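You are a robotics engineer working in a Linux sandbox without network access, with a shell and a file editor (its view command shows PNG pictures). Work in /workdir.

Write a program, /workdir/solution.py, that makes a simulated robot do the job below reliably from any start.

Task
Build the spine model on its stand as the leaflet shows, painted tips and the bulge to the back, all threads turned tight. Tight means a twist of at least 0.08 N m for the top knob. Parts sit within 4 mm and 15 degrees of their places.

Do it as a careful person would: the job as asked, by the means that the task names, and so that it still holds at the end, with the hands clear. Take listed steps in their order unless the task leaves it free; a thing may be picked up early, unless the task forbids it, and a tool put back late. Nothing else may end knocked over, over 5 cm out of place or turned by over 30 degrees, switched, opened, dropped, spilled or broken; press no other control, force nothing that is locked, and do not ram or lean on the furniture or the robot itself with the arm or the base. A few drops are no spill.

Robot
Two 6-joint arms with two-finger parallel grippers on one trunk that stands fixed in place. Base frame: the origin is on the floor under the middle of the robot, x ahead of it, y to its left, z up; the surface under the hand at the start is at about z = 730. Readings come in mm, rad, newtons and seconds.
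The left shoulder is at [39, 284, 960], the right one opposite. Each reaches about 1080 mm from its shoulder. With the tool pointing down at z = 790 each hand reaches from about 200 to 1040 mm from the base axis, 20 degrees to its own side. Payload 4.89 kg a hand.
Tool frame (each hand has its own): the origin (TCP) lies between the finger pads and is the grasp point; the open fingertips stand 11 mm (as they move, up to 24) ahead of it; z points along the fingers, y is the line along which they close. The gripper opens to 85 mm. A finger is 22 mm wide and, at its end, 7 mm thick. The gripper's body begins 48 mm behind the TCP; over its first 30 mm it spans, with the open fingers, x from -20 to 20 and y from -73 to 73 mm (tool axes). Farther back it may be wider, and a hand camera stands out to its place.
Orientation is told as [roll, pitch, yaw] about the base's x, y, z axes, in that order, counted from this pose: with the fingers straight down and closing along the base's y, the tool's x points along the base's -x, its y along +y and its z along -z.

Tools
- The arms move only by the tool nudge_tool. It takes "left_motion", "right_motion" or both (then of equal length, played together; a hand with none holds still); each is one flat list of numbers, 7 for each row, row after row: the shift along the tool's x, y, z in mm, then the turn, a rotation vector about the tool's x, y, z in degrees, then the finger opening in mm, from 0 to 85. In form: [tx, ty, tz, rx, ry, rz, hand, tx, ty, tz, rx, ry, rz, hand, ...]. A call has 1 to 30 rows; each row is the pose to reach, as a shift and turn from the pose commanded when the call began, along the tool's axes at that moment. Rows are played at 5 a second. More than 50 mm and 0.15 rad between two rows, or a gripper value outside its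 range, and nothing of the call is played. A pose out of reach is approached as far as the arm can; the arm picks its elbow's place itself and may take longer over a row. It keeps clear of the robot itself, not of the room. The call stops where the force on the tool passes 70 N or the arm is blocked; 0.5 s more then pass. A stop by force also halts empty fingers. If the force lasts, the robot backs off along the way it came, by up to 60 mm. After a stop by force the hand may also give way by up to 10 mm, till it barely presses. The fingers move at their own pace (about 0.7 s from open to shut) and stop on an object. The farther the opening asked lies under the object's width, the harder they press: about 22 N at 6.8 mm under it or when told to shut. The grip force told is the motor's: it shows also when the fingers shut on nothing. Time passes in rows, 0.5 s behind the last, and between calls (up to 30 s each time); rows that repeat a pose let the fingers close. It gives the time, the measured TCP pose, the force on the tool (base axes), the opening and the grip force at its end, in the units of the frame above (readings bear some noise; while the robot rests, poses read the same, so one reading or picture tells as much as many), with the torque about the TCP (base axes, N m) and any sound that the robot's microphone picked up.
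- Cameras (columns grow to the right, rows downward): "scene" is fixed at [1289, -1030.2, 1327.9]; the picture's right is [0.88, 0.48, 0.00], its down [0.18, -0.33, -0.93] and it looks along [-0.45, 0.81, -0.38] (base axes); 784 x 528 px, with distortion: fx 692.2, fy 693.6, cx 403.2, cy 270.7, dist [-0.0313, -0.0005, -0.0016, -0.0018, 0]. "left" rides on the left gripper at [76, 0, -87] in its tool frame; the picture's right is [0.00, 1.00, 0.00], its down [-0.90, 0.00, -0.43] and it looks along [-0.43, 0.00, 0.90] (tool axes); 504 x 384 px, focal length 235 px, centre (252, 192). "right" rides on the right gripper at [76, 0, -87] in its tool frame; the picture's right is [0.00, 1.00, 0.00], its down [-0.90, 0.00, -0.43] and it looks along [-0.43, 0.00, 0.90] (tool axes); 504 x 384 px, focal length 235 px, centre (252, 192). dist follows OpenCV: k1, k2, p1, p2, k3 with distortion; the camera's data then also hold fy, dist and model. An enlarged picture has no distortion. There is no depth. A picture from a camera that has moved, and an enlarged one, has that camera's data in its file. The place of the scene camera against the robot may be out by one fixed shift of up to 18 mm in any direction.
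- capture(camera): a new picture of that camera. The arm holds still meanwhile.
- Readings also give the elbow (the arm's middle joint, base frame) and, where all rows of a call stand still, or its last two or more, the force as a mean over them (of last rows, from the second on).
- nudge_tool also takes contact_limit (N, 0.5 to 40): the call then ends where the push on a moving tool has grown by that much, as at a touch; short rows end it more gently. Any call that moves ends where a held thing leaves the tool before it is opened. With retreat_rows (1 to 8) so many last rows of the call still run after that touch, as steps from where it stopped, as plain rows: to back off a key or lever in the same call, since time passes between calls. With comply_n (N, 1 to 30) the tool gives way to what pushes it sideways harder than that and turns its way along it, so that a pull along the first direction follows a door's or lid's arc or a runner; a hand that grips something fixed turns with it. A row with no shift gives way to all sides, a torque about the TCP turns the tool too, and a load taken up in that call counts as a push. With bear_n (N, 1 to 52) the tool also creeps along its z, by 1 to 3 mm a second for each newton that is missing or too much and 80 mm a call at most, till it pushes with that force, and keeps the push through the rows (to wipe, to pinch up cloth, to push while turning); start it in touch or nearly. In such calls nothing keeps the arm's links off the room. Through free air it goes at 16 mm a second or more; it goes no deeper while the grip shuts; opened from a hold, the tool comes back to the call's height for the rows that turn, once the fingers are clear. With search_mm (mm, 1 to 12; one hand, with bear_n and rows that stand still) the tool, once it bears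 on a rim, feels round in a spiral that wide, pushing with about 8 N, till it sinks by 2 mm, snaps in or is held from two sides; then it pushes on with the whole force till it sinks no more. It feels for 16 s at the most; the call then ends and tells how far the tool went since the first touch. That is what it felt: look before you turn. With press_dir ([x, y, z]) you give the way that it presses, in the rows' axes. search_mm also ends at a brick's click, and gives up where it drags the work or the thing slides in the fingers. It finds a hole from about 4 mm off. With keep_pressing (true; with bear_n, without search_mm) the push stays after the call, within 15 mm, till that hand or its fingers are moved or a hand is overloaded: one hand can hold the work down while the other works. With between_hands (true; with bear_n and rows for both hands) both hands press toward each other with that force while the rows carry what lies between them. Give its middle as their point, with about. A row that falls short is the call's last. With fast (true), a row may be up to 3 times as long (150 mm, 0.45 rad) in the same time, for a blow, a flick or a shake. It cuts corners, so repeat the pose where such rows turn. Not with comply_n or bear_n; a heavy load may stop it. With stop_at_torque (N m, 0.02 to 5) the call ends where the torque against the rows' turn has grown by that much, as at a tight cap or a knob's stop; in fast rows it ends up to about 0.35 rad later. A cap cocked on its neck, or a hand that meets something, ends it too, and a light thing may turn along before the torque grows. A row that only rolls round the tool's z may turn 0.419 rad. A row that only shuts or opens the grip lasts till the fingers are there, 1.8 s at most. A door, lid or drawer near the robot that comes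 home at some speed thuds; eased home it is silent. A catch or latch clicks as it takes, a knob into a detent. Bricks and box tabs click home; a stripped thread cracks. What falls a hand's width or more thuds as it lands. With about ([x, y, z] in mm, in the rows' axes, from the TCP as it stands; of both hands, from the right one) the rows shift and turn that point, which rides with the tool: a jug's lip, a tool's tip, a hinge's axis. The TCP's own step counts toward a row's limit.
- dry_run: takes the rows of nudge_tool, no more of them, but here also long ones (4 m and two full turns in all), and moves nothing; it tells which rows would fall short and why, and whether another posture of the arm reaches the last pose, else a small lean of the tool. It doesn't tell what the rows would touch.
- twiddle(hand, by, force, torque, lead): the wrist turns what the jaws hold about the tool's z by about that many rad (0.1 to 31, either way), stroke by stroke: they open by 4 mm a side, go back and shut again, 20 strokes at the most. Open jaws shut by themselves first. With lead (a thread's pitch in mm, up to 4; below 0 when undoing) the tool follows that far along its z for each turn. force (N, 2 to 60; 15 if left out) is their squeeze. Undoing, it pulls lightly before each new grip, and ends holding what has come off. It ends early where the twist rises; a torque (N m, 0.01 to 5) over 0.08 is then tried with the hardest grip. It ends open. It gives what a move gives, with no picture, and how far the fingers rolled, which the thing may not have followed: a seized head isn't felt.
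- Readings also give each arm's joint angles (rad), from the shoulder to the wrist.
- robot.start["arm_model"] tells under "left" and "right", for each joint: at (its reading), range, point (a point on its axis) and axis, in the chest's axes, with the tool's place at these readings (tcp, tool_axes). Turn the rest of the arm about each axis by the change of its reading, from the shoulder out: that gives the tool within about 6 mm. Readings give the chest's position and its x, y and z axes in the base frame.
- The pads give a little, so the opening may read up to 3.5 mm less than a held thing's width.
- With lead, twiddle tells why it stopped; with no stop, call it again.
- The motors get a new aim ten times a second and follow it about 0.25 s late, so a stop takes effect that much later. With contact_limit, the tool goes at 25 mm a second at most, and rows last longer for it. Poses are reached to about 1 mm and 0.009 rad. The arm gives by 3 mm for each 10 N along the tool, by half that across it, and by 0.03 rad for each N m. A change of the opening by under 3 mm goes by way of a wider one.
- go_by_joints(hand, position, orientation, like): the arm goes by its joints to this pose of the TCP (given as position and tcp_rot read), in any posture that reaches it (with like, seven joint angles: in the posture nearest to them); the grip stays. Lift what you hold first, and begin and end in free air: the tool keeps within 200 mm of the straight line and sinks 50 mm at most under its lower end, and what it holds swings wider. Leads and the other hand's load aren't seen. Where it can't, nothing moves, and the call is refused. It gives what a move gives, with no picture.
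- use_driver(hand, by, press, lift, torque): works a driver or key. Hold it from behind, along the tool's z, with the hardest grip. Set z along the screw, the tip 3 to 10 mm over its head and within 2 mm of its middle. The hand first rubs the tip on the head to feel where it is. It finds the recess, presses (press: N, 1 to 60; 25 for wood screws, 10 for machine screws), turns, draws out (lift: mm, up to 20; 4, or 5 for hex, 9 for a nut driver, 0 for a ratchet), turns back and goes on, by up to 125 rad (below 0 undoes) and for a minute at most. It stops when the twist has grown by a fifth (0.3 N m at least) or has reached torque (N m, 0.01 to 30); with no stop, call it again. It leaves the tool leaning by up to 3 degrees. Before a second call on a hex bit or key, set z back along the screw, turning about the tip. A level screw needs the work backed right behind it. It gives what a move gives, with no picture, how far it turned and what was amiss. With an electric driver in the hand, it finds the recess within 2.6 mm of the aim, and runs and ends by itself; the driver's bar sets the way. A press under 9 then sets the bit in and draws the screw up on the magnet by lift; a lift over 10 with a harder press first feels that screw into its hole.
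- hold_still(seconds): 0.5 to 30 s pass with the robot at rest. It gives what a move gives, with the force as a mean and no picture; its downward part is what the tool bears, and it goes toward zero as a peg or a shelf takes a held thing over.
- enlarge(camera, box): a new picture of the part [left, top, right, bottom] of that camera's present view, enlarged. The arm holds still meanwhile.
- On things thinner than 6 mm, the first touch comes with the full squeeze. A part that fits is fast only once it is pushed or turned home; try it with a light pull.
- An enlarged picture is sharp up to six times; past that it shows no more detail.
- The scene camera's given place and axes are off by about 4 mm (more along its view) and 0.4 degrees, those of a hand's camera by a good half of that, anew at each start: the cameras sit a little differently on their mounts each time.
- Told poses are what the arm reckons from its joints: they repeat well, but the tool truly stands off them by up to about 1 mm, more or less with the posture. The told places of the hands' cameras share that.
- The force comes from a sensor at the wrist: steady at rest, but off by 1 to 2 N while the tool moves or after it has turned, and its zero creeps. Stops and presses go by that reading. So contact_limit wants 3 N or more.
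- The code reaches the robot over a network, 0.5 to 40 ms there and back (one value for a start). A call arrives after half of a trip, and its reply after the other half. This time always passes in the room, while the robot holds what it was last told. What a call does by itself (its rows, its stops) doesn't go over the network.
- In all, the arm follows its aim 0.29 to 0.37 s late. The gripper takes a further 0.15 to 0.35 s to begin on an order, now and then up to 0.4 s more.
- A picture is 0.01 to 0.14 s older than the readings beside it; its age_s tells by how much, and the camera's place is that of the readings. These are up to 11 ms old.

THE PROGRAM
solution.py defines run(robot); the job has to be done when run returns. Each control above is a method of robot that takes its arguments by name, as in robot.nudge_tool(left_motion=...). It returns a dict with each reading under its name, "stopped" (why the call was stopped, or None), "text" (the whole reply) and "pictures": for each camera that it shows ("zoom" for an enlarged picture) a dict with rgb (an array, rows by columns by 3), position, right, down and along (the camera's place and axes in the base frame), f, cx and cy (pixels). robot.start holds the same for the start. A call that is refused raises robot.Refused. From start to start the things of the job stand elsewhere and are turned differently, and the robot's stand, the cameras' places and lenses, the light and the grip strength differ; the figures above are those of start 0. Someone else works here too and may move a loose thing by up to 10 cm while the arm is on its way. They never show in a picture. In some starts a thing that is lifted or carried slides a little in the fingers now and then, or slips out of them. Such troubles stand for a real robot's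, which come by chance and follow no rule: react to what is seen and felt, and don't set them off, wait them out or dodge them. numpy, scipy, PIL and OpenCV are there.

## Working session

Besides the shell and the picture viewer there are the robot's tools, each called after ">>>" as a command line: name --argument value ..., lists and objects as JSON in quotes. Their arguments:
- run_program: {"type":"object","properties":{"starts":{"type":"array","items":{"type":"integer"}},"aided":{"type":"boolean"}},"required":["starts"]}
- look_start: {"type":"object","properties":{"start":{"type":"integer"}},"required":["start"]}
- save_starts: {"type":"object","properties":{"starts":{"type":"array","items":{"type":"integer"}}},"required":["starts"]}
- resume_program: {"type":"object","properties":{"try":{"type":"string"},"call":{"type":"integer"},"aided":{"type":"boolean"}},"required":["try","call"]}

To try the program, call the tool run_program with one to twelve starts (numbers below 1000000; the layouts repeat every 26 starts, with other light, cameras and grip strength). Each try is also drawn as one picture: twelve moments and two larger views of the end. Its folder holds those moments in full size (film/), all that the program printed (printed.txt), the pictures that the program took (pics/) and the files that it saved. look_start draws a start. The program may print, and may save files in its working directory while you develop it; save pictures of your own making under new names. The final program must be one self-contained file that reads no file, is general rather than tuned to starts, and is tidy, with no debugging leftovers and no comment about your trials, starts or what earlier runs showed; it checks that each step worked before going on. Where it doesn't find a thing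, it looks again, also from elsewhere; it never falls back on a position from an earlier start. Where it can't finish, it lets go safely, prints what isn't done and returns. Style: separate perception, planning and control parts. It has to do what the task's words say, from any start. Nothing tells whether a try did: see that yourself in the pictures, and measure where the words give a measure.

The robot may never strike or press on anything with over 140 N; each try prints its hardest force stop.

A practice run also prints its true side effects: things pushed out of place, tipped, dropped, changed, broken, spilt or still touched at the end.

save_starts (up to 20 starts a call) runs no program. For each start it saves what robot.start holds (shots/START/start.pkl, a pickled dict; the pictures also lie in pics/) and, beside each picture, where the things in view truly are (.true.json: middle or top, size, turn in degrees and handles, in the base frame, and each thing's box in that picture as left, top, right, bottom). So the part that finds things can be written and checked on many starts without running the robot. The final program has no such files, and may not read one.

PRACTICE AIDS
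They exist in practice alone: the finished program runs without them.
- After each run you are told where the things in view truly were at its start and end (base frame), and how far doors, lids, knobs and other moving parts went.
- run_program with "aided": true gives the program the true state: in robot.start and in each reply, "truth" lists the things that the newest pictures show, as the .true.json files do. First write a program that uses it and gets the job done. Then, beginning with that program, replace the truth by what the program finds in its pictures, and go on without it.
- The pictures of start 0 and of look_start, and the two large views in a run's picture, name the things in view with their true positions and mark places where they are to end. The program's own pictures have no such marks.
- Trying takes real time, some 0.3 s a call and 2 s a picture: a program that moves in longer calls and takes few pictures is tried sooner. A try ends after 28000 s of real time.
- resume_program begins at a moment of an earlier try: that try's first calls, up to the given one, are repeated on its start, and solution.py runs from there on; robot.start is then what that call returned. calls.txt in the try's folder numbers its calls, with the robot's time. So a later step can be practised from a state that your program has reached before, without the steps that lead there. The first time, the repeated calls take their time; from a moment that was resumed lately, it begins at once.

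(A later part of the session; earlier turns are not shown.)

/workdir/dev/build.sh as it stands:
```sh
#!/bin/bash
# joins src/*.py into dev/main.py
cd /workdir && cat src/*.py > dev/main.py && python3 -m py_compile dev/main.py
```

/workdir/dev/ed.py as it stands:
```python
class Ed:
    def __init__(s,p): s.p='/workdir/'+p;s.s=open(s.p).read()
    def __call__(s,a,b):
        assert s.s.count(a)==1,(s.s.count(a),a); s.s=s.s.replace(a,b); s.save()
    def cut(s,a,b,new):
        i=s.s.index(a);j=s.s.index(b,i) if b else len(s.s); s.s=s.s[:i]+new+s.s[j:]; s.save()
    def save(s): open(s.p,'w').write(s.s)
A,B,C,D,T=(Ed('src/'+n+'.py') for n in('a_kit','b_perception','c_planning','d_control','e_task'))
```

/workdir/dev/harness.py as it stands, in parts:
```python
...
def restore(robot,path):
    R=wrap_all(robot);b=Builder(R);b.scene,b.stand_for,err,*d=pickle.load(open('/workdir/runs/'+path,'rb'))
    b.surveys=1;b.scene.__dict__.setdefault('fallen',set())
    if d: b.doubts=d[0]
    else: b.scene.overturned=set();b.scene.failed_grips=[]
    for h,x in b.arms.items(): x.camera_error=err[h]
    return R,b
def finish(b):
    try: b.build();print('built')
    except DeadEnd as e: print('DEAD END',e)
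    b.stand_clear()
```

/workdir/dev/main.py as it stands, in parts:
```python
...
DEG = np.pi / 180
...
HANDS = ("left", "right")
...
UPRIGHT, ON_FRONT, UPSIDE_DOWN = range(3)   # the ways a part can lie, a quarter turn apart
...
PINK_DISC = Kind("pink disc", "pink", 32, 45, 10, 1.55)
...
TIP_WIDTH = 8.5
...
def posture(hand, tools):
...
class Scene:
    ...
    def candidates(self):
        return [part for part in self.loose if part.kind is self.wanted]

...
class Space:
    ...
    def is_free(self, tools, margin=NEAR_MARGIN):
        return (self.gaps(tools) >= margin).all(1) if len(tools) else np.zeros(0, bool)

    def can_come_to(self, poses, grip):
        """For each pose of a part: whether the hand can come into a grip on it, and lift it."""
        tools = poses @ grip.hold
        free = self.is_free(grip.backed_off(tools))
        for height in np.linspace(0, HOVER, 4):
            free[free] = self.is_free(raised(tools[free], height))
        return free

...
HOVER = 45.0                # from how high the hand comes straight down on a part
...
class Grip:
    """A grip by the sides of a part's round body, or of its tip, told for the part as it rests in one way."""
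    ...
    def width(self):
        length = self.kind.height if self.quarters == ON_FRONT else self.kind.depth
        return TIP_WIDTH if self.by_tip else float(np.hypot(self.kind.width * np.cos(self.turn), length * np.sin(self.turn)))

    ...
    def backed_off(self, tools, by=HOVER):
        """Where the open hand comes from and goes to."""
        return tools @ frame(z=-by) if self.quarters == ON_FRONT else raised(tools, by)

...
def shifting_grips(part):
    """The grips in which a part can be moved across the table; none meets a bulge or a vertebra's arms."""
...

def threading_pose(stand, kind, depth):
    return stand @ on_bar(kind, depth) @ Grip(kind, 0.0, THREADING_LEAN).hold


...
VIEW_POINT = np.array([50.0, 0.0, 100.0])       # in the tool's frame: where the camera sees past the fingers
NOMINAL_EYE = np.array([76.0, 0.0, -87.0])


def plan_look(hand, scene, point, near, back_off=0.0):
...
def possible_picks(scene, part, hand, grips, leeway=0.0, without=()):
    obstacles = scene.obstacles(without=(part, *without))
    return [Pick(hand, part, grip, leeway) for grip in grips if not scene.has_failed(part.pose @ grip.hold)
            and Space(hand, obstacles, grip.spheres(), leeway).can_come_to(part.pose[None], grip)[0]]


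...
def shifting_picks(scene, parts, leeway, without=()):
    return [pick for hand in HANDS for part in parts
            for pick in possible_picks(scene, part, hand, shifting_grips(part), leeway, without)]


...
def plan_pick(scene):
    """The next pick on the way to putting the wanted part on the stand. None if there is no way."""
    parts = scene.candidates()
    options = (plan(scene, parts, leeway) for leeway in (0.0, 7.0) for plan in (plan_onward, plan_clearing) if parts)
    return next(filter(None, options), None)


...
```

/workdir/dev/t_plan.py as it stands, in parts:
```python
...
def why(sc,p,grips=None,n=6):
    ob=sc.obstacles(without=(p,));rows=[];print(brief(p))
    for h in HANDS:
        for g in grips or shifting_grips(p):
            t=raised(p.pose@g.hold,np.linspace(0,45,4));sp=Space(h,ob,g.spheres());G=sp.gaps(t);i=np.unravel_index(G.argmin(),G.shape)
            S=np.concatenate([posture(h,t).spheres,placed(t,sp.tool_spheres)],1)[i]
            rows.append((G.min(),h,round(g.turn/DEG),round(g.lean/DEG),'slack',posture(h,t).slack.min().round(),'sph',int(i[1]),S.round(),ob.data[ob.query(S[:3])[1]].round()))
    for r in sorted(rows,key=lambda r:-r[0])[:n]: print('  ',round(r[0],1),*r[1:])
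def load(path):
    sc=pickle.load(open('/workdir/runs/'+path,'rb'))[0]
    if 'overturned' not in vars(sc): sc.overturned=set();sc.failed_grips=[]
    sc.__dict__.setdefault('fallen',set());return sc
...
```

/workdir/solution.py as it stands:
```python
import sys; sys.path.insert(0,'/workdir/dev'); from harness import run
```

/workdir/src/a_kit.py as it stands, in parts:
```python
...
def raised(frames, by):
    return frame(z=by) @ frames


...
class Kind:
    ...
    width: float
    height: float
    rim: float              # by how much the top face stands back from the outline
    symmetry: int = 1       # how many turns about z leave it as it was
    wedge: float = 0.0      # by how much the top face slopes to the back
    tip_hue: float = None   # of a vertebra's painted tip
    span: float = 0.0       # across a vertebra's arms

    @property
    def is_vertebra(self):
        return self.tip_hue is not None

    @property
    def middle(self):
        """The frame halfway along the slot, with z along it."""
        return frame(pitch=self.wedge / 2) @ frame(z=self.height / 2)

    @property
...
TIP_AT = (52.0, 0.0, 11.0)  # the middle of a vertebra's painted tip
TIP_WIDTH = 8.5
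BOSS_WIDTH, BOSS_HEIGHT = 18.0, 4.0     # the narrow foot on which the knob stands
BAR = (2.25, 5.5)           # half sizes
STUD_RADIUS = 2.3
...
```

View /workdir/runs/025_start25/film.png

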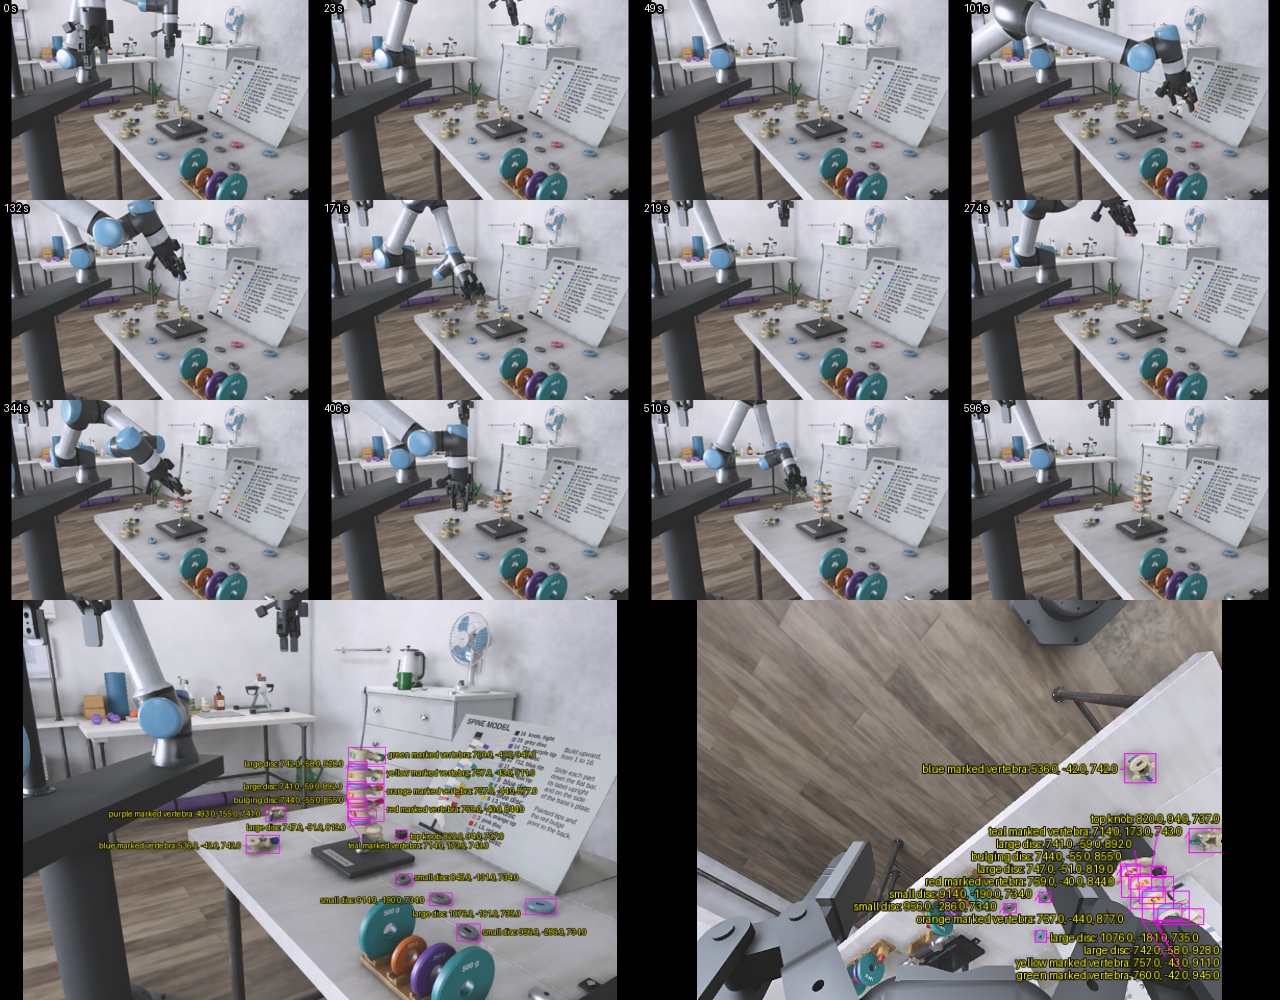

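```bash
cd /workdir/dev && cat > t_x.py <<'E'
from t_plan import *
import json,glob
sc=load('025_start25/state284.pkl')
p=sc.candidates()[0]
why(sc,p,[Grip(BLUE_DISC,t*DEG,l*DEG) for t in range(240,350,5) for l in range(30,58,2)],n=10)
c=sc.clutter;c=c[(c[:,0]>750)&(c[:,0]<1100)&(c[:,1]<-300)&(c[:,1]>-520)]
for y in range(-320,-460,-15): print(y,' '.join(f'{max([730]+list(c[(abs(c[:,0]-x)<7.6)&(abs(c[:,1]-y)<7.6),2]))-730:3.0f}' for x in range(780,960,15)))
for t in json.load(open(glob.glob('/workdir/shots/25/pics/*scene.true.json')[0])):
    if not any(k in t['name'] for k in('vertebra','disc','knob')): print({k:v for k,v in t.items() if k!='box'})
E
python3 t_x.py 2>&1 | cut -c1-230 | head -40
```

```text
blue disc [1078.8 -180.7  730. ] 83 0.57
   -3.0 right 265 48 slack 3.0 sph 10 [ 847. -285.  845.   68.] [ 866. -348.  840.]
   -4.1 right 265 46 slack 1.0 sph 10 [ 851. -287.  854.   68.] [ 866. -348.  840.]
   -5.3 right 265 50 slack 4.0 sph 10 [ 844. -284.  836.   68.] [ 860. -332.  800.]
   -7.9 right 265 52 slack 5.0 sph 10 [ 841. -282.  827.   68.] [ 860. -332.  800.]
   -9.1 right 265 56 slack 6.0 sph 10 [ 837. -279.  808.   68.] [ 860. -332.  800.]
   -9.3 right 265 54 slack 6.0 sph 10 [ 839. -281.  817.   68.] [ 860. -332.  800.]
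   -12.8 right 295 36 slack 0.0 sph 10 [ 865. -366.  895.   68.] [ 866. -358.  840.]
   -13.7 right 270 42 slack 2.0 sph 10 [ 855. -304.  870.   68.] [ 866. -348.  840.]
   -14.1 right 290 36 slack 0.0 sph 10 [ 864. -354.  894.   68.] [ 866. -352.  840.]
   -15.9 right 270 50 slack 11.0 sph 10 [ 840. -300.  835.   68.] [ 860. -332.  800.]
-320   0   0   0   0   0   0   0   0   0   0   0   0
-335   0   0   0   0   0  70  70  70   0   0   0   0
-350   0   0   0  30  70 110 110  90  60   0   0   0
-365   0   0  25  70 105 105 110  90  60   0   0   0
-380   0  45  70  90 110 110 100  85  60   0   0   0
-395   0  80  90  90 110 105 100  70  60  55   0   0
-410   0  80  90  90  90  85  80  80  70  60  60  55
-425   0   0  85  85  85  70  80  80  80  80  80  80
-440   0   0   0  60  60  60  70  80  85  80  80 110
-455   0   0   0   0  30  50  70  85  85  85 115 115
Traceback (most recent call last):
  File "/workdir/dev/t_x.py", line 9, in <module>
    if not any(k in t['name'] for k in('vertebra','disc','knob')): print({k:v for k,v in t.items() if k!='box'})
           ~~~^^^^^^^^^^^^^^^^^^^^^^^^^^^^^^^^^^^^^^^^^^^^^^^^^^^
  File "/workdir/dev/t_x.py", line 9, in <genexpr>
    if not any(k in t['name'] for k in('vertebra','disc','knob')): print({k:v for k,v in t.items() if k!='box'})
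                    ~^^^^^^^^
TypeError: string indices must be integers, not 'str'
```

```bash
cd /workdir/dev && cat > /tmp/e9.py <<'E'
from ed import *
A("TIP_WIDTH = 8.5\n","TIP_WIDTH = 8.5\nBULGE_AT, BULGE_RADIUS = 17.0, 5.0      # of the pink disc\n")
C.cut("        length = self.kind.height if self.quarters","    @property\n    def opening",'''        if self.by_tip:
            return TIP_WIDTH
        length = self.kind.height if self.quarters == ON_FRONT else self.kind.depth
        half = float(np.hypot(self.kind.width * np.cos(self.turn), length * np.sin(self.turn))) / 2
        bulge = BULGE_AT * abs(np.sin(self.turn)) + BULGE_RADIUS if self.kind is PINK_DISC else 0.0
        return half + max(half, bulge)

''')
C('''def threading_pose(''','''def stretching_grips(part):
    """Finely graded grips for a small part at the end of an arm's reach."""
    if part.kind.is_vertebra or part.quarters == ON_FRONT:
        return []
    return [Grip(part.kind, turn * DEG, lean * DEG, part.quarters) for lean in (24, 36, 42, 48) for turn in range(0, 360, 4)]


def threading_pose(''')
C('''    return [pick for hand in HANDS for part in parts
            for pick in possible_picks(scene, part, hand, shifting_grips(part), leeway, without)]
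''','''    grips = {part: shifting_grips(part) + (stretching_grips(part) if leeway else []) for part in parts}
    return [pick for hand in HANDS for part in parts for pick in possible_picks(scene, part, hand, grips[part], leeway, without)]
''')
C("for leeway in (0.0, 7.0) for plan","for leeway in LEEWAYS for plan")
C("NOMINAL_EYE = np.array([76.0, 0.0, -87.0])\n","NOMINAL_EYE = np.array([76.0, 0.0, -87.0])\nLEEWAYS = (0.0, 3.0, 7.0, 12.0, 20.0)\n")
C('''        free = self.is_free(grip.backed_off(tools))
        for height in np.linspace(0, HOVER, 4):
            free[free] = self.is_free(raised(tools[free], height))
''','''        free = posture(self.hand, tools).slack >= 0
        for stage in [grip.backed_off(tools)] + [raised(tools, height) for height in np.linspace(0, HOVER, 4)]:
            free[free] = self.is_free(stage[free])
''')
E
PYTHONPATH=. python3 /tmp/e9.py; bash build.sh; time python3 t_plan.py 025_start25/state284.pkl; cat > x_res.py <<'E'
import sys; sys.path.insert(0,'/workdir/dev')
from harness import *
def run(robot):
    R,b=restore(robot,open('/workdir/dev/res.txt').read().strip());finish(b)
E
echo 025_start25/state284.pkl > res.txt;  echo "import sys; sys.path.insert(0,'/workdir/dev'); from x_res import run" > ../solution.py
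```

```text
== 025_start25/state284.pkl
blue r 264 48 LEEWAY SHIFT q0>0 174 3.5s 0 0 0 | blue l 180 40 0.4s 0 1 0 2 | L1 ( l 0 40 0.3s 1 0 1 | grey r 0 0 SHIFT q0>0 69 3.5s 1 0 0 0 | grey r 0 40 0.7s 0 0 1 | T12  l 0 40 0.4s 0 0 0 1 | grey r 270 0 SHIFT q0>0 21 2.5s 1 0 0 0 | grey r 0 40 0.5s 0 0 1 | T11  l 0 40 0.4s 0 0 0 1 | grey r 0 0 SHIFT q0>0 50 1.6s 0 0 0 0 | grey r 0 40 0.4s 0 0 1 | knob l 0 40 0.8s 0 0 0 | 
real	0m22.804s
user	0m22.825s
sys	0m0.156s
```

>>> resume_program --try "025_start25" --call 284

```text
start 25: the program ran to its end; ended at 1328 s after 378 calls; force stops 0; side effects: none; picture: runs/026_start25/film.png
truly, at the start (base frame, mm): large disc middle [1076.0, -181.0, 735.0], turned 173.0 degrees; red marked vertebra middle [642.0, 76.0, 745.0], turned -123.0 degrees; bulging disc middle [970.0, -144.0, 735.0], turned 177.0 degrees; orange marked vertebra middle [435.0, 40.0, 745.0], turned -53.0 degrees; large disc middle [734.0, -280.0, 735.0], turned 163.0 degrees; yellow marked vertebra middle [572.0, -144.0, 744.0], turned -37.0 degrees; large disc middle [670.0, -182.0, 735.0], turned -58.0 degrees; green marked vertebra middle [607.0, 229.0, 744.0], turned -135.0 degrees; large disc middle [901.0, -74.0, 735.0], turned 137.0 degrees; teal marked vertebra middle [714.0, 173.0, 743.0], turned -164.0 degrees; small disc middle [845.0, -131.0, 734.0], turned -101.0 degrees; blue marked vertebra middle [536.0, -42.0, 742.0], turned -43.0 degrees; small disc middle [914.0, -190.0, 734.0], turned -22.0 degrees; purple marked vertebra middle [493.0, 155.0, 741.0], turned 179.0 degrees; small disc middle [956.0, -286.0, 734.0], turned 129.0 degrees; top knob middle [820.0, 94.0, 737.0], turned 164.0 degrees
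truly, at the end (base frame, mm): large disc middle [744.0, -55.0, 964.0], turned -43.0 degrees; red marked vertebra middle [760.0, -40.0, 844.0], turned -45.0 degrees; bulging disc middle [744.0, -55.0, 855.0], turned -42.0 degrees; orange marked vertebra middle [757.0, -43.0, 877.0], turned -45.0 degrees; large disc middle [742.0, -58.0, 928.0], turned 130.0 degrees; yellow marked vertebra middle [756.0, -43.0, 911.0], turned -43.0 degrees; large disc middle [741.0, -60.0, 891.0], turned -43.0 degrees; green marked vertebra middle [759.0, -41.0, 945.0], turned -47.0 degrees; large disc middle [747.0, -51.0, 819.0], turned 135.0 degrees; teal marked vertebra middle [763.0, -36.0, 977.0], turned -45.0 degrees; small disc middle [748.0, -51.0, 997.0], turned -43.0 degrees; blue marked vertebra middle [766.0, -33.0, 1010.0], turned -44.0 degrees; small disc middle [751.0, -48.0, 1028.0], turned -46.0 degrees; purple marked vertebra middle [767.0, -31.0, 1041.0], turned -45.0 degrees; small disc middle [752.0, -48.0, 1057.0], turned 134.0 degrees; top knob middle [751.0, -48.0, 1070.0], turned -159.0 degrees
built
```

```bash
cd /workdir; for r in runs/019_start{0,1,3,13} runs/025_start{14,16,11,19,23} runs/026_start25; do echo $r $(grep -E "=> (tighten|run_down)" $r/log.txt | awk '{print $2,substr($3,1,5),$4}') '|' $(grep HEARD $r/log.txt | cut -c1-60) '|' $(grep -c "blocked" $r/log.txt) $(grep -E "=> (enter|lower) False" $r/log.txt | wc -l); done; grep -h -o -E "stopped[^;]*" runs/0{19,25}_*/log.txt | sed -E 's/[0-9.]+/N/g' | sort | uniq -c | sort -rn | head; tail -32 runs/025_start23/log.txt | cut -c1-150 | head -30
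```

```text
runs/019_start0 tighten 0.31 6.05 run_down True 6.05 | | 0 0
runs/019_start1 tighten 0.42 6.02 run_down True 6.02 | | 0 0
runs/019_start3 tighten 0.23 6.03 run_down True 6.03 | | 0 0
runs/019_start13 tighten 0.240 6.04 run_down True 6.04 | | 0 0
runs/025_start14 tighten 0.34 6.1 run_down True 6.1 | | 0 0
runs/025_start16 tighten 0.420 6.0 run_down True 6.0 | | 0 2
runs/025_start11 tighten 0.25 6.02 run_down True 6.02 | | 0 0
runs/025_start19 tighten 0.31 6.14 run_down True 6.14 | | 0 0
runs/025_start23 tighten 0.34 5.98 run_down True 5.98 | | 0 0
runs/026_start25 tighten 0.55 5.91 run_down True 5.91 tighten 0.399 5.92 run_down True 5.92 tighten 0.52 5.92 run_down True 5.92 tighten 0.32 5.93 run_down True 5.93 | | 0 0
    190 stopped in row N (right hand): the force on the tool changed by as much as was asked
     87 stopped in row N (left hand): the force on the tool changed by as much as was asked
     62 stopped in row N (right hand): the torque grew by the amount asked
      6 stopped in row N (left hand): the held thing left the tool
      4 stopped in row N (right hand): the held thing left the tool
      4 stopped in row N (left hand): the torque grew by the amount asked
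      3 stopped in row N (left hand): the arm was blocked (forearm on something outside)
      2 stopped in row N (right hand): it sank and bears again, or is held from two sides
       596 nudge r 1 {} [784.7, 53.7, 1092.1] [0.1, -0.5, -0.8] [0.15, -0.04, 0.01] 37.2  
       597 nudge r 1 {} [785.2, 53.8, 1091.9] [-0.6, 0.0, -1.0] [0.12, -0.03, 0.0] 26.0  
       598 nudge r 15 {'stop_at_torque': 0.2} [781.4, 58.8, 1091.9] [4.0, 1.0, 2.1] [0.12, 0.29, 0.1] 26.0  
       599 nudge r 1 {} [781.5, 58.7, 1091.9] [0.7, 0.3, 2.6] [0.04, 0.32, 0.03] 37.2  
       600 nudge r 13 {} [785.1, 53.2, 1092.3] [0.1, 0.3, 0.4] [-0.08, 0.02, 0.01] 37.2  
       601 nudge r 1 {} [785.2, 53.2, 1092.3] [0.5, -0.2, 0.5] [-0.03, 0.08, 0.04] 37.2  
       602 nudge r 1 {} [784.9, 53.2, 1092.3] [0.1, -0.2, 1.0] [-0.04, 0.07, 0.04] 26.0  
       603 nudge r 15 {'stop_at_torque': 0.2} [781.4, 57.7, 1091.9] [0.9, -0.3, 1.9] [0.04, 0.19, -0.1] 26.0 stopped in row 14 (right hand): the torqu
       604 nudge r 1 {} [781.4, 57.6, 1091.9] [0.1, 0.3, 0.9] [0.0, 0.13, 0.05] 37.2  
       605 nudge r 11 {} [783.8, 53.2, 1092.6] [-0.2, 0.0, 0.2] [-0.01, -0.01, -0.02] 37.2  
       606 nudge r 1 {} [785.5, 53.3, 1092.1] [-0.2, -0.2, -0.3] [0.06, -0.03, -0.01] 37.2  
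       607 nudge r 1 {} [785.0, 53.3, 1092.2] [-4.0, -0.8, 0.1] [0.04, 0.04, 0.03] 27.5  
       608 nudge r 15 {'stop_at_torque': 0.2} [784.8, 53.7, 1092.3] [1.8, 1.0, -0.4] [0.01, 0.04, -0.13] 27.9 stopped in row 2 (right hand): the torqu
       609 nudge r 1 {} [784.9, 53.7, 1092.3] [0.0, -0.2, 0.4] [-0.03, 0.0, 0.0] 36.7  
[609 t=1255] tighten
       610 nudge r 1 {} [785.0, 53.7, 1092.2] [0.0, 0.0, 0.1] [-0.04, 0.01, -0.02] 36.7  
       611 nudge r 1 {} [785.0, 53.7, 1092.3] [-0.3, -0.3, 0.2] [0.0, -0.04, -0.05] 36.7  
       612 nudge r 1 {} [785.1, 53.6, 1092.2] [0.0, 0.4, 0.1] [-0.08, -0.01, -0.01] 27.9  
       613 nudge r 1 {} [785.0, 53.7, 1092.2] [0.4, 0.8, 0.2] [-0.12, -0.01, 0.14] 27.9  
       614 nudge r 1 {} [784.9, 53.7, 1092.2] [1.0, 3.6, 0.1] [-0.05, 0.11, 0.15] 27.9  
       615 nudge r 1 {} [784.8, 53.7, 1092.2] [1.5, 3.7, -0.1] [-0.04, -0.02, 0.11] 27.9  
       616 nudge r 1 {} [784.8, 53.8, 1092.2] [0.3, 0.7, -0.2] [0.05, -0.01, 0.16] 27.9  
       617 nudge r 1 {} [784.6, 53.7, 1092.2] [0.9, 2.8, 0.7] [0.09, 0.15, 0.09] 27.9  
       618 nudge r 1 {} [784.6, 53.7, 1092.2] [1.1, 1.0, 0.5] [0.03, -0.02, 0.32] 27.9  
       619 nudge r 1 {} [784.6, 53.8, 1092.2] [-0.3, 0.1, -0.7] [0.03, -0.05, -0.02] 36.7  
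    => tighten 0.34 5.98 5.798675902443847 [ 785.9    58.27 1074.  ]
    => run_down True 5.98 5.798675902443847 [ 785.9    58.27 1074.  ]
       620 nudge r 1 {} [784.6, 53.8, 1092.2] [-0.1, 0.2, -0.1] [-0.02, -0.01, -0.01] 36.7  
       621 nudge r 4 {} [784.8, 53.6, 1125.4] [-0.3, -0.1, 0.0] [0.0, -0.02, -0.03] 36.7  
!! The spine model is built and its knob is tight.
```

```bash
cd /workdir && ls && ls dev src && wc -l src/* dev/main.py && cat dev/build.sh && cat src/a_kit.py
```

```text
dev
pics
runs
shots
solution.py
src
src_v1
start0
view
dev:
__pycache__
build.sh
ed.py
exp_mech.py
fit.py
harness.py
lg
lib.py
main.py
mont.py
prof.pkl
res.txt
stereo.py
t_cnt.py
t_drop.py
t_front.py
t_hand.py
t_hand2.py
t_hand3.py
t_hand4.py
t_label.py
t_map.py
t_parts.py
t_perc.py
t_pics.py
t_plan.py
t_stat.py
t_x.py
x_drop.py
x_flip.py
x_knob.py
x_look.py
x_mess.py
x_res.py

src:
a_kit.py
b_perception.py
c_planning.py
d_control.py
e_task.py
   217 src/a_kit.py
   579 src/b_perception.py
   575 src/c_planning.py
   306 src/d_control.py
   361 src/e_task.py
  2038 dev/main.py
  4076 total
#!/bin/bash
# joins src/*.py into dev/main.py
cd /workdir && cat src/*.py > dev/main.py && python3 -m py_compile dev/main.py
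"""Builds the spine model on its stand.

Both hand cameras survey the table. Each part is then gripped from its front with the hand leaning
back, so that the bar passes in front of the gripper, is guided down the bar to its seat and let go.
A part that cannot be gripped that way where it lies is first moved, by either hand, to a free spot.
Last, the knob is screwed down.

Units are mm, rad, N and N m. A frame is a 4 x 4 matrix. The frame of a part has its origin in the
middle of the underside, x to the back and z up. A stance is a tool pose with a level closing line:
[x, y, z, heading, lean], the fingers pointing toward `heading`, `lean` away from straight down.
"""
import contextlib
import itertools
from dataclasses import dataclass, field, replace

import cv2
import numpy as np
from scipy.sparse.csgraph import dijkstra
from scipy.spatial import cKDTree
from scipy.spatial.transform import Rotation

# ======================================================================================================
# Geometry
# ======================================================================================================

DEG = np.pi / 180
TABLE_Z = 730.0
HANDS = ("left", "right")
SIDE = {"left": 1, "right": -1}
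FINGERS_DOWN = np.diag([-1.0, 1.0, -1.0, 1.0])


def frame(x=0.0, y=0.0, z=0.0, yaw=0.0, pitch=0.0):
    """The frame at (x, y, z), turned about z and then about its own y. Arrays give arrays of frames."""
    x, y, z, yaw, pitch = np.broadcast_arrays(x, y, z, yaw, pitch)
    c, s, cp, sp, zero = np.cos(yaw), np.sin(yaw), np.cos(pitch), np.sin(pitch), np.zeros(x.shape)
    rows = [[c * cp, -s, c * sp, x], [s * cp, c, s * sp, y], [-sp, zero, cp, z], [zero, zero, zero, zero + 1]]
    return np.moveaxis(np.array(rows, float), (0, 1), (-2, -1))


def frame_of(axes, position):
    result = np.eye(4)
    result[:3, :3], result[:3, 3] = axes, position
    return result


def apply(frames, points):
    """Points (n x 3) given in a frame, or in each of several, as seen from outside."""
    return np.asarray(points, float) @ np.swapaxes(frames[..., :3, :3], -1, -2) + frames[..., None, :3, 3]


def point_in(one_frame, x=0.0, y=0.0, z=0.0):
    return apply(one_frame, [[x, y, z]])[0]


def inverse(frames):
    return np.linalg.inv(frames)


def unit(vectors):
    vectors = np.asarray(vectors, float)
    return vectors / np.maximum(np.linalg.norm(vectors, axis=-1, keepdims=True), 1e-12)


def wrap(angle):
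    return (angle + np.pi) % (2 * np.pi) - np.pi


def yaw_of(frames):
    return np.arctan2(-frames[..., 0, 1], frames[..., 1, 1])


def tool_frame(stances):
    x, y, z, heading, lean = np.moveaxis(np.asarray(stances, float), -1, 0)
    return frame(x, y, z, heading, -lean) @ FINGERS_DOWN


def stance_of(tools):
    lean = np.arctan2(-tools[..., 2, 0], -tools[..., 2, 2])
    return np.stack([tools[..., 0, 3], tools[..., 1, 3], tools[..., 2, 3], yaw_of(tools), lean], -1)


def raised(frames, by):
    return frame(z=by) @ frames


def turn_between(a, b):
    """The rotation vector, in the axes of frame a, that turns a into b."""
    return Rotation.from_matrix(a[:3, :3].T @ b[:3, :3]).as_rotvec()


def blend(a, b, share):
    turn = Rotation.from_rotvec(turn_between(a, b) * share).as_matrix()
    return frame_of(a[:3, :3] @ turn, a[:3, 3] + share * (b[:3, 3] - a[:3, 3]))


def distance(a, b):
    return float(np.linalg.norm(a[:3, 3] - b[:3, 3]))


# ======================================================================================================
# The kit
# ======================================================================================================

UPRIGHT, ON_FRONT, UPSIDE_DOWN = range(3)   # the ways a part can lie, a quarter turn apart


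@dataclass(frozen=True)
class Kind:
    name: str
    finish: str             # the colour of its top face
    depth: float            # of the round body, front to back
    width: float
    height: float
    rim: float              # by how much the top face stands back from the outline
    symmetry: int = 1       # how many turns about z leave it as it was
    wedge: float = 0.0      # by how much the top face slopes to the back
    tip_hue: float = None   # of a vertebra's painted tip
    span: float = 0.0       # across a vertebra's arms

    @property
    def is_vertebra(self):
        return self.tip_hue is not None

    @property
    def middle(self):
        """The frame halfway along the slot, with z along it."""
        return frame(pitch=self.wedge / 2) @ frame(z=self.height / 2)

    @property
    def top(self):
        return self.middle @ frame(z=self.height / 2, pitch=self.wedge / 2)

    def resting(self, quarters):
        """Its frame where it lies at the origin, tipped forward by so many quarter turns."""
        pitch = self.wedge / 2 - quarters * (np.pi + self.wedge) / 2
        height = self.depth / 2 if quarters == ON_FRONT else self.middle[2, 3]
        return frame(self.middle[0, 3], 0, height, pitch=pitch) @ inverse(self.middle)


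BLUE_DISC = Kind("blue disc", "blue", 32, 45, 10, 1.55, symmetry=2)
PINK_DISC = Kind("pink disc", "pink", 32, 45, 10, 1.55)
GREY_DISC = Kind("grey disc", "grey", 28, 37, 8, 1.3, symmetry=2)
KNOB = Kind("knob", "black", 27, 27, 15, 0, symmetry=12)
L5 = Kind("L5 (red tip)", "bone", 35, 50, 27, 0.6, wedge=8 * DEG, tip_hue=0 * DEG, span=84)
L4 = Kind("L4 (orange tip)", "bone", 35, 48, 27, 0.6, wedge=7 * DEG, tip_hue=21 * DEG, span=80)
L3 = Kind("L3 (yellow tip)", "bone", 34, 46, 27, 0.6, wedge=6 * DEG, tip_hue=47 * DEG, span=86)
L2 = Kind("L2 (green tip)", "bone", 33, 44, 26, 0.6, wedge=4 * DEG, tip_hue=125 * DEG, span=76)
L1 = Kind("L1 (teal tip)", "bone", 32, 42, 25, 0.6, wedge=-1 * DEG, tip_hue=180 * DEG, span=70)
T12 = Kind("T12 (blue tip)", "bone", 30, 40, 23, 0.6, wedge=-4 * DEG, tip_hue=222 * DEG, span=52)
T11 = Kind("T11 (purple tip)", "bone", 29, 38, 21, 0.6, wedge=-4 * DEG, tip_hue=270 * DEG, span=52)
VERTEBRAE = (L5, L4, L3, L2, L1, T12, T11)
LEAFLET = (BLUE_DISC, L5, PINK_DISC, L4, BLUE_DISC, L3, BLUE_DISC, L2, BLUE_DISC, L1,
           GREY_DISC, T12, GREY_DISC, T11, GREY_DISC, KNOB)

SLOT = (3.0, 6.3)           # half sizes
SLOT_CHAMFER = 1.3
TIP_AT = (52.0, 0.0, 11.0)  # the middle of a vertebra's painted tip
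TIP_WIDTH = 8.5
BULGE_AT, BULGE_RADIUS = 17.0, 5.0      # of the pink disc
BOSS_WIDTH, BOSS_HEIGHT = 18.0, 4.0     # the narrow foot on which the knob stands
BAR = (2.25, 5.5)           # half sizes
STUD_RADIUS = 2.3
STUD_LENGTH = 12.0
THREAD_PITCH = 1.0
STAND_HEIGHT = 344.0        # the stand's frame lies at the tip of its stud, with x to the back
BASE = (80.0, 75.0)         # half sizes
BASE_Z = TABLE_Z + 14.5
BASE_TOP = frame(x=3.0, z=BASE_Z - TABLE_Z - STAND_HEIGHT)
NAME_PLATE = (10.2, 45.2)   # half sizes
NAME_PLATE_AT = BASE_TOP @ frame(x=-59.0)
SACRUM = ((0, -260, 20, 50), (0, -266, 22, 57), (4, -273, 21, 56), (16, -279, 18, 42), (28, -285, 15, 37),
          (37, -293, 14, 30), (45, -302, 13, 22), (50, -312, 10, 14))    # level sections: x, z and half sizes


def seat_depth(step):
    """How far down the bar, from the tip of the stud, the underside of a leaflet step's part ends up."""
    return STUD_LENGTH + sum(kind.height for kind in LEAFLET[step:-1])


def bar_frame(depth):
    """The bar's cross-section at a depth, in the stand's frame. It bends as the wedges of the stack do."""
    section, reached = frame(z=-min(depth, STUD_LENGTH)), STUD_LENGTH
    for kind in LEAFLET[-2::-1]:
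        length = np.clip(depth - reached, 0, kind.height)
        half_bend = frame(pitch=-kind.wedge * length / kind.height / 2)
        section = section @ half_bend @ frame(z=-length) @ half_bend
        reached += kind.height
    return section @ frame(z=-max(depth - reached, 0))


def on_bar(kind, depth):
    """The frame of a part whose underside is at a depth on the bar (above it, if that is negative)."""
    return bar_frame(depth - kind.height / 2) @ inverse(kind.middle)


@dataclass(eq=False)
class Part:
    kind: Kind
    pose: np.ndarray
    score: float = 0.0      # how well the pictures bear it out
    leans: bool = False     # it lies aslant on something; the pose is then a level one about the same middle

    @property
    def quarters(self):
        return round(np.arccos(np.clip(self.pose[2, 2], -1, 1)) / (np.pi / 2))

    @property
    def centre(self):
        return point_in(self.pose, 20 if self.kind.is_vertebra else 0, 0, 10)

    def turned_over(self):
        """The same part, with the face that was taken for its top as its underside."""
        lying = self.kind.resting(UPSIDE_DOWN)
        return replace(self, pose=self.pose @ frame(self.kind.top[0, 3] + lying[0, 3], yaw=np.pi) @ lying)
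```

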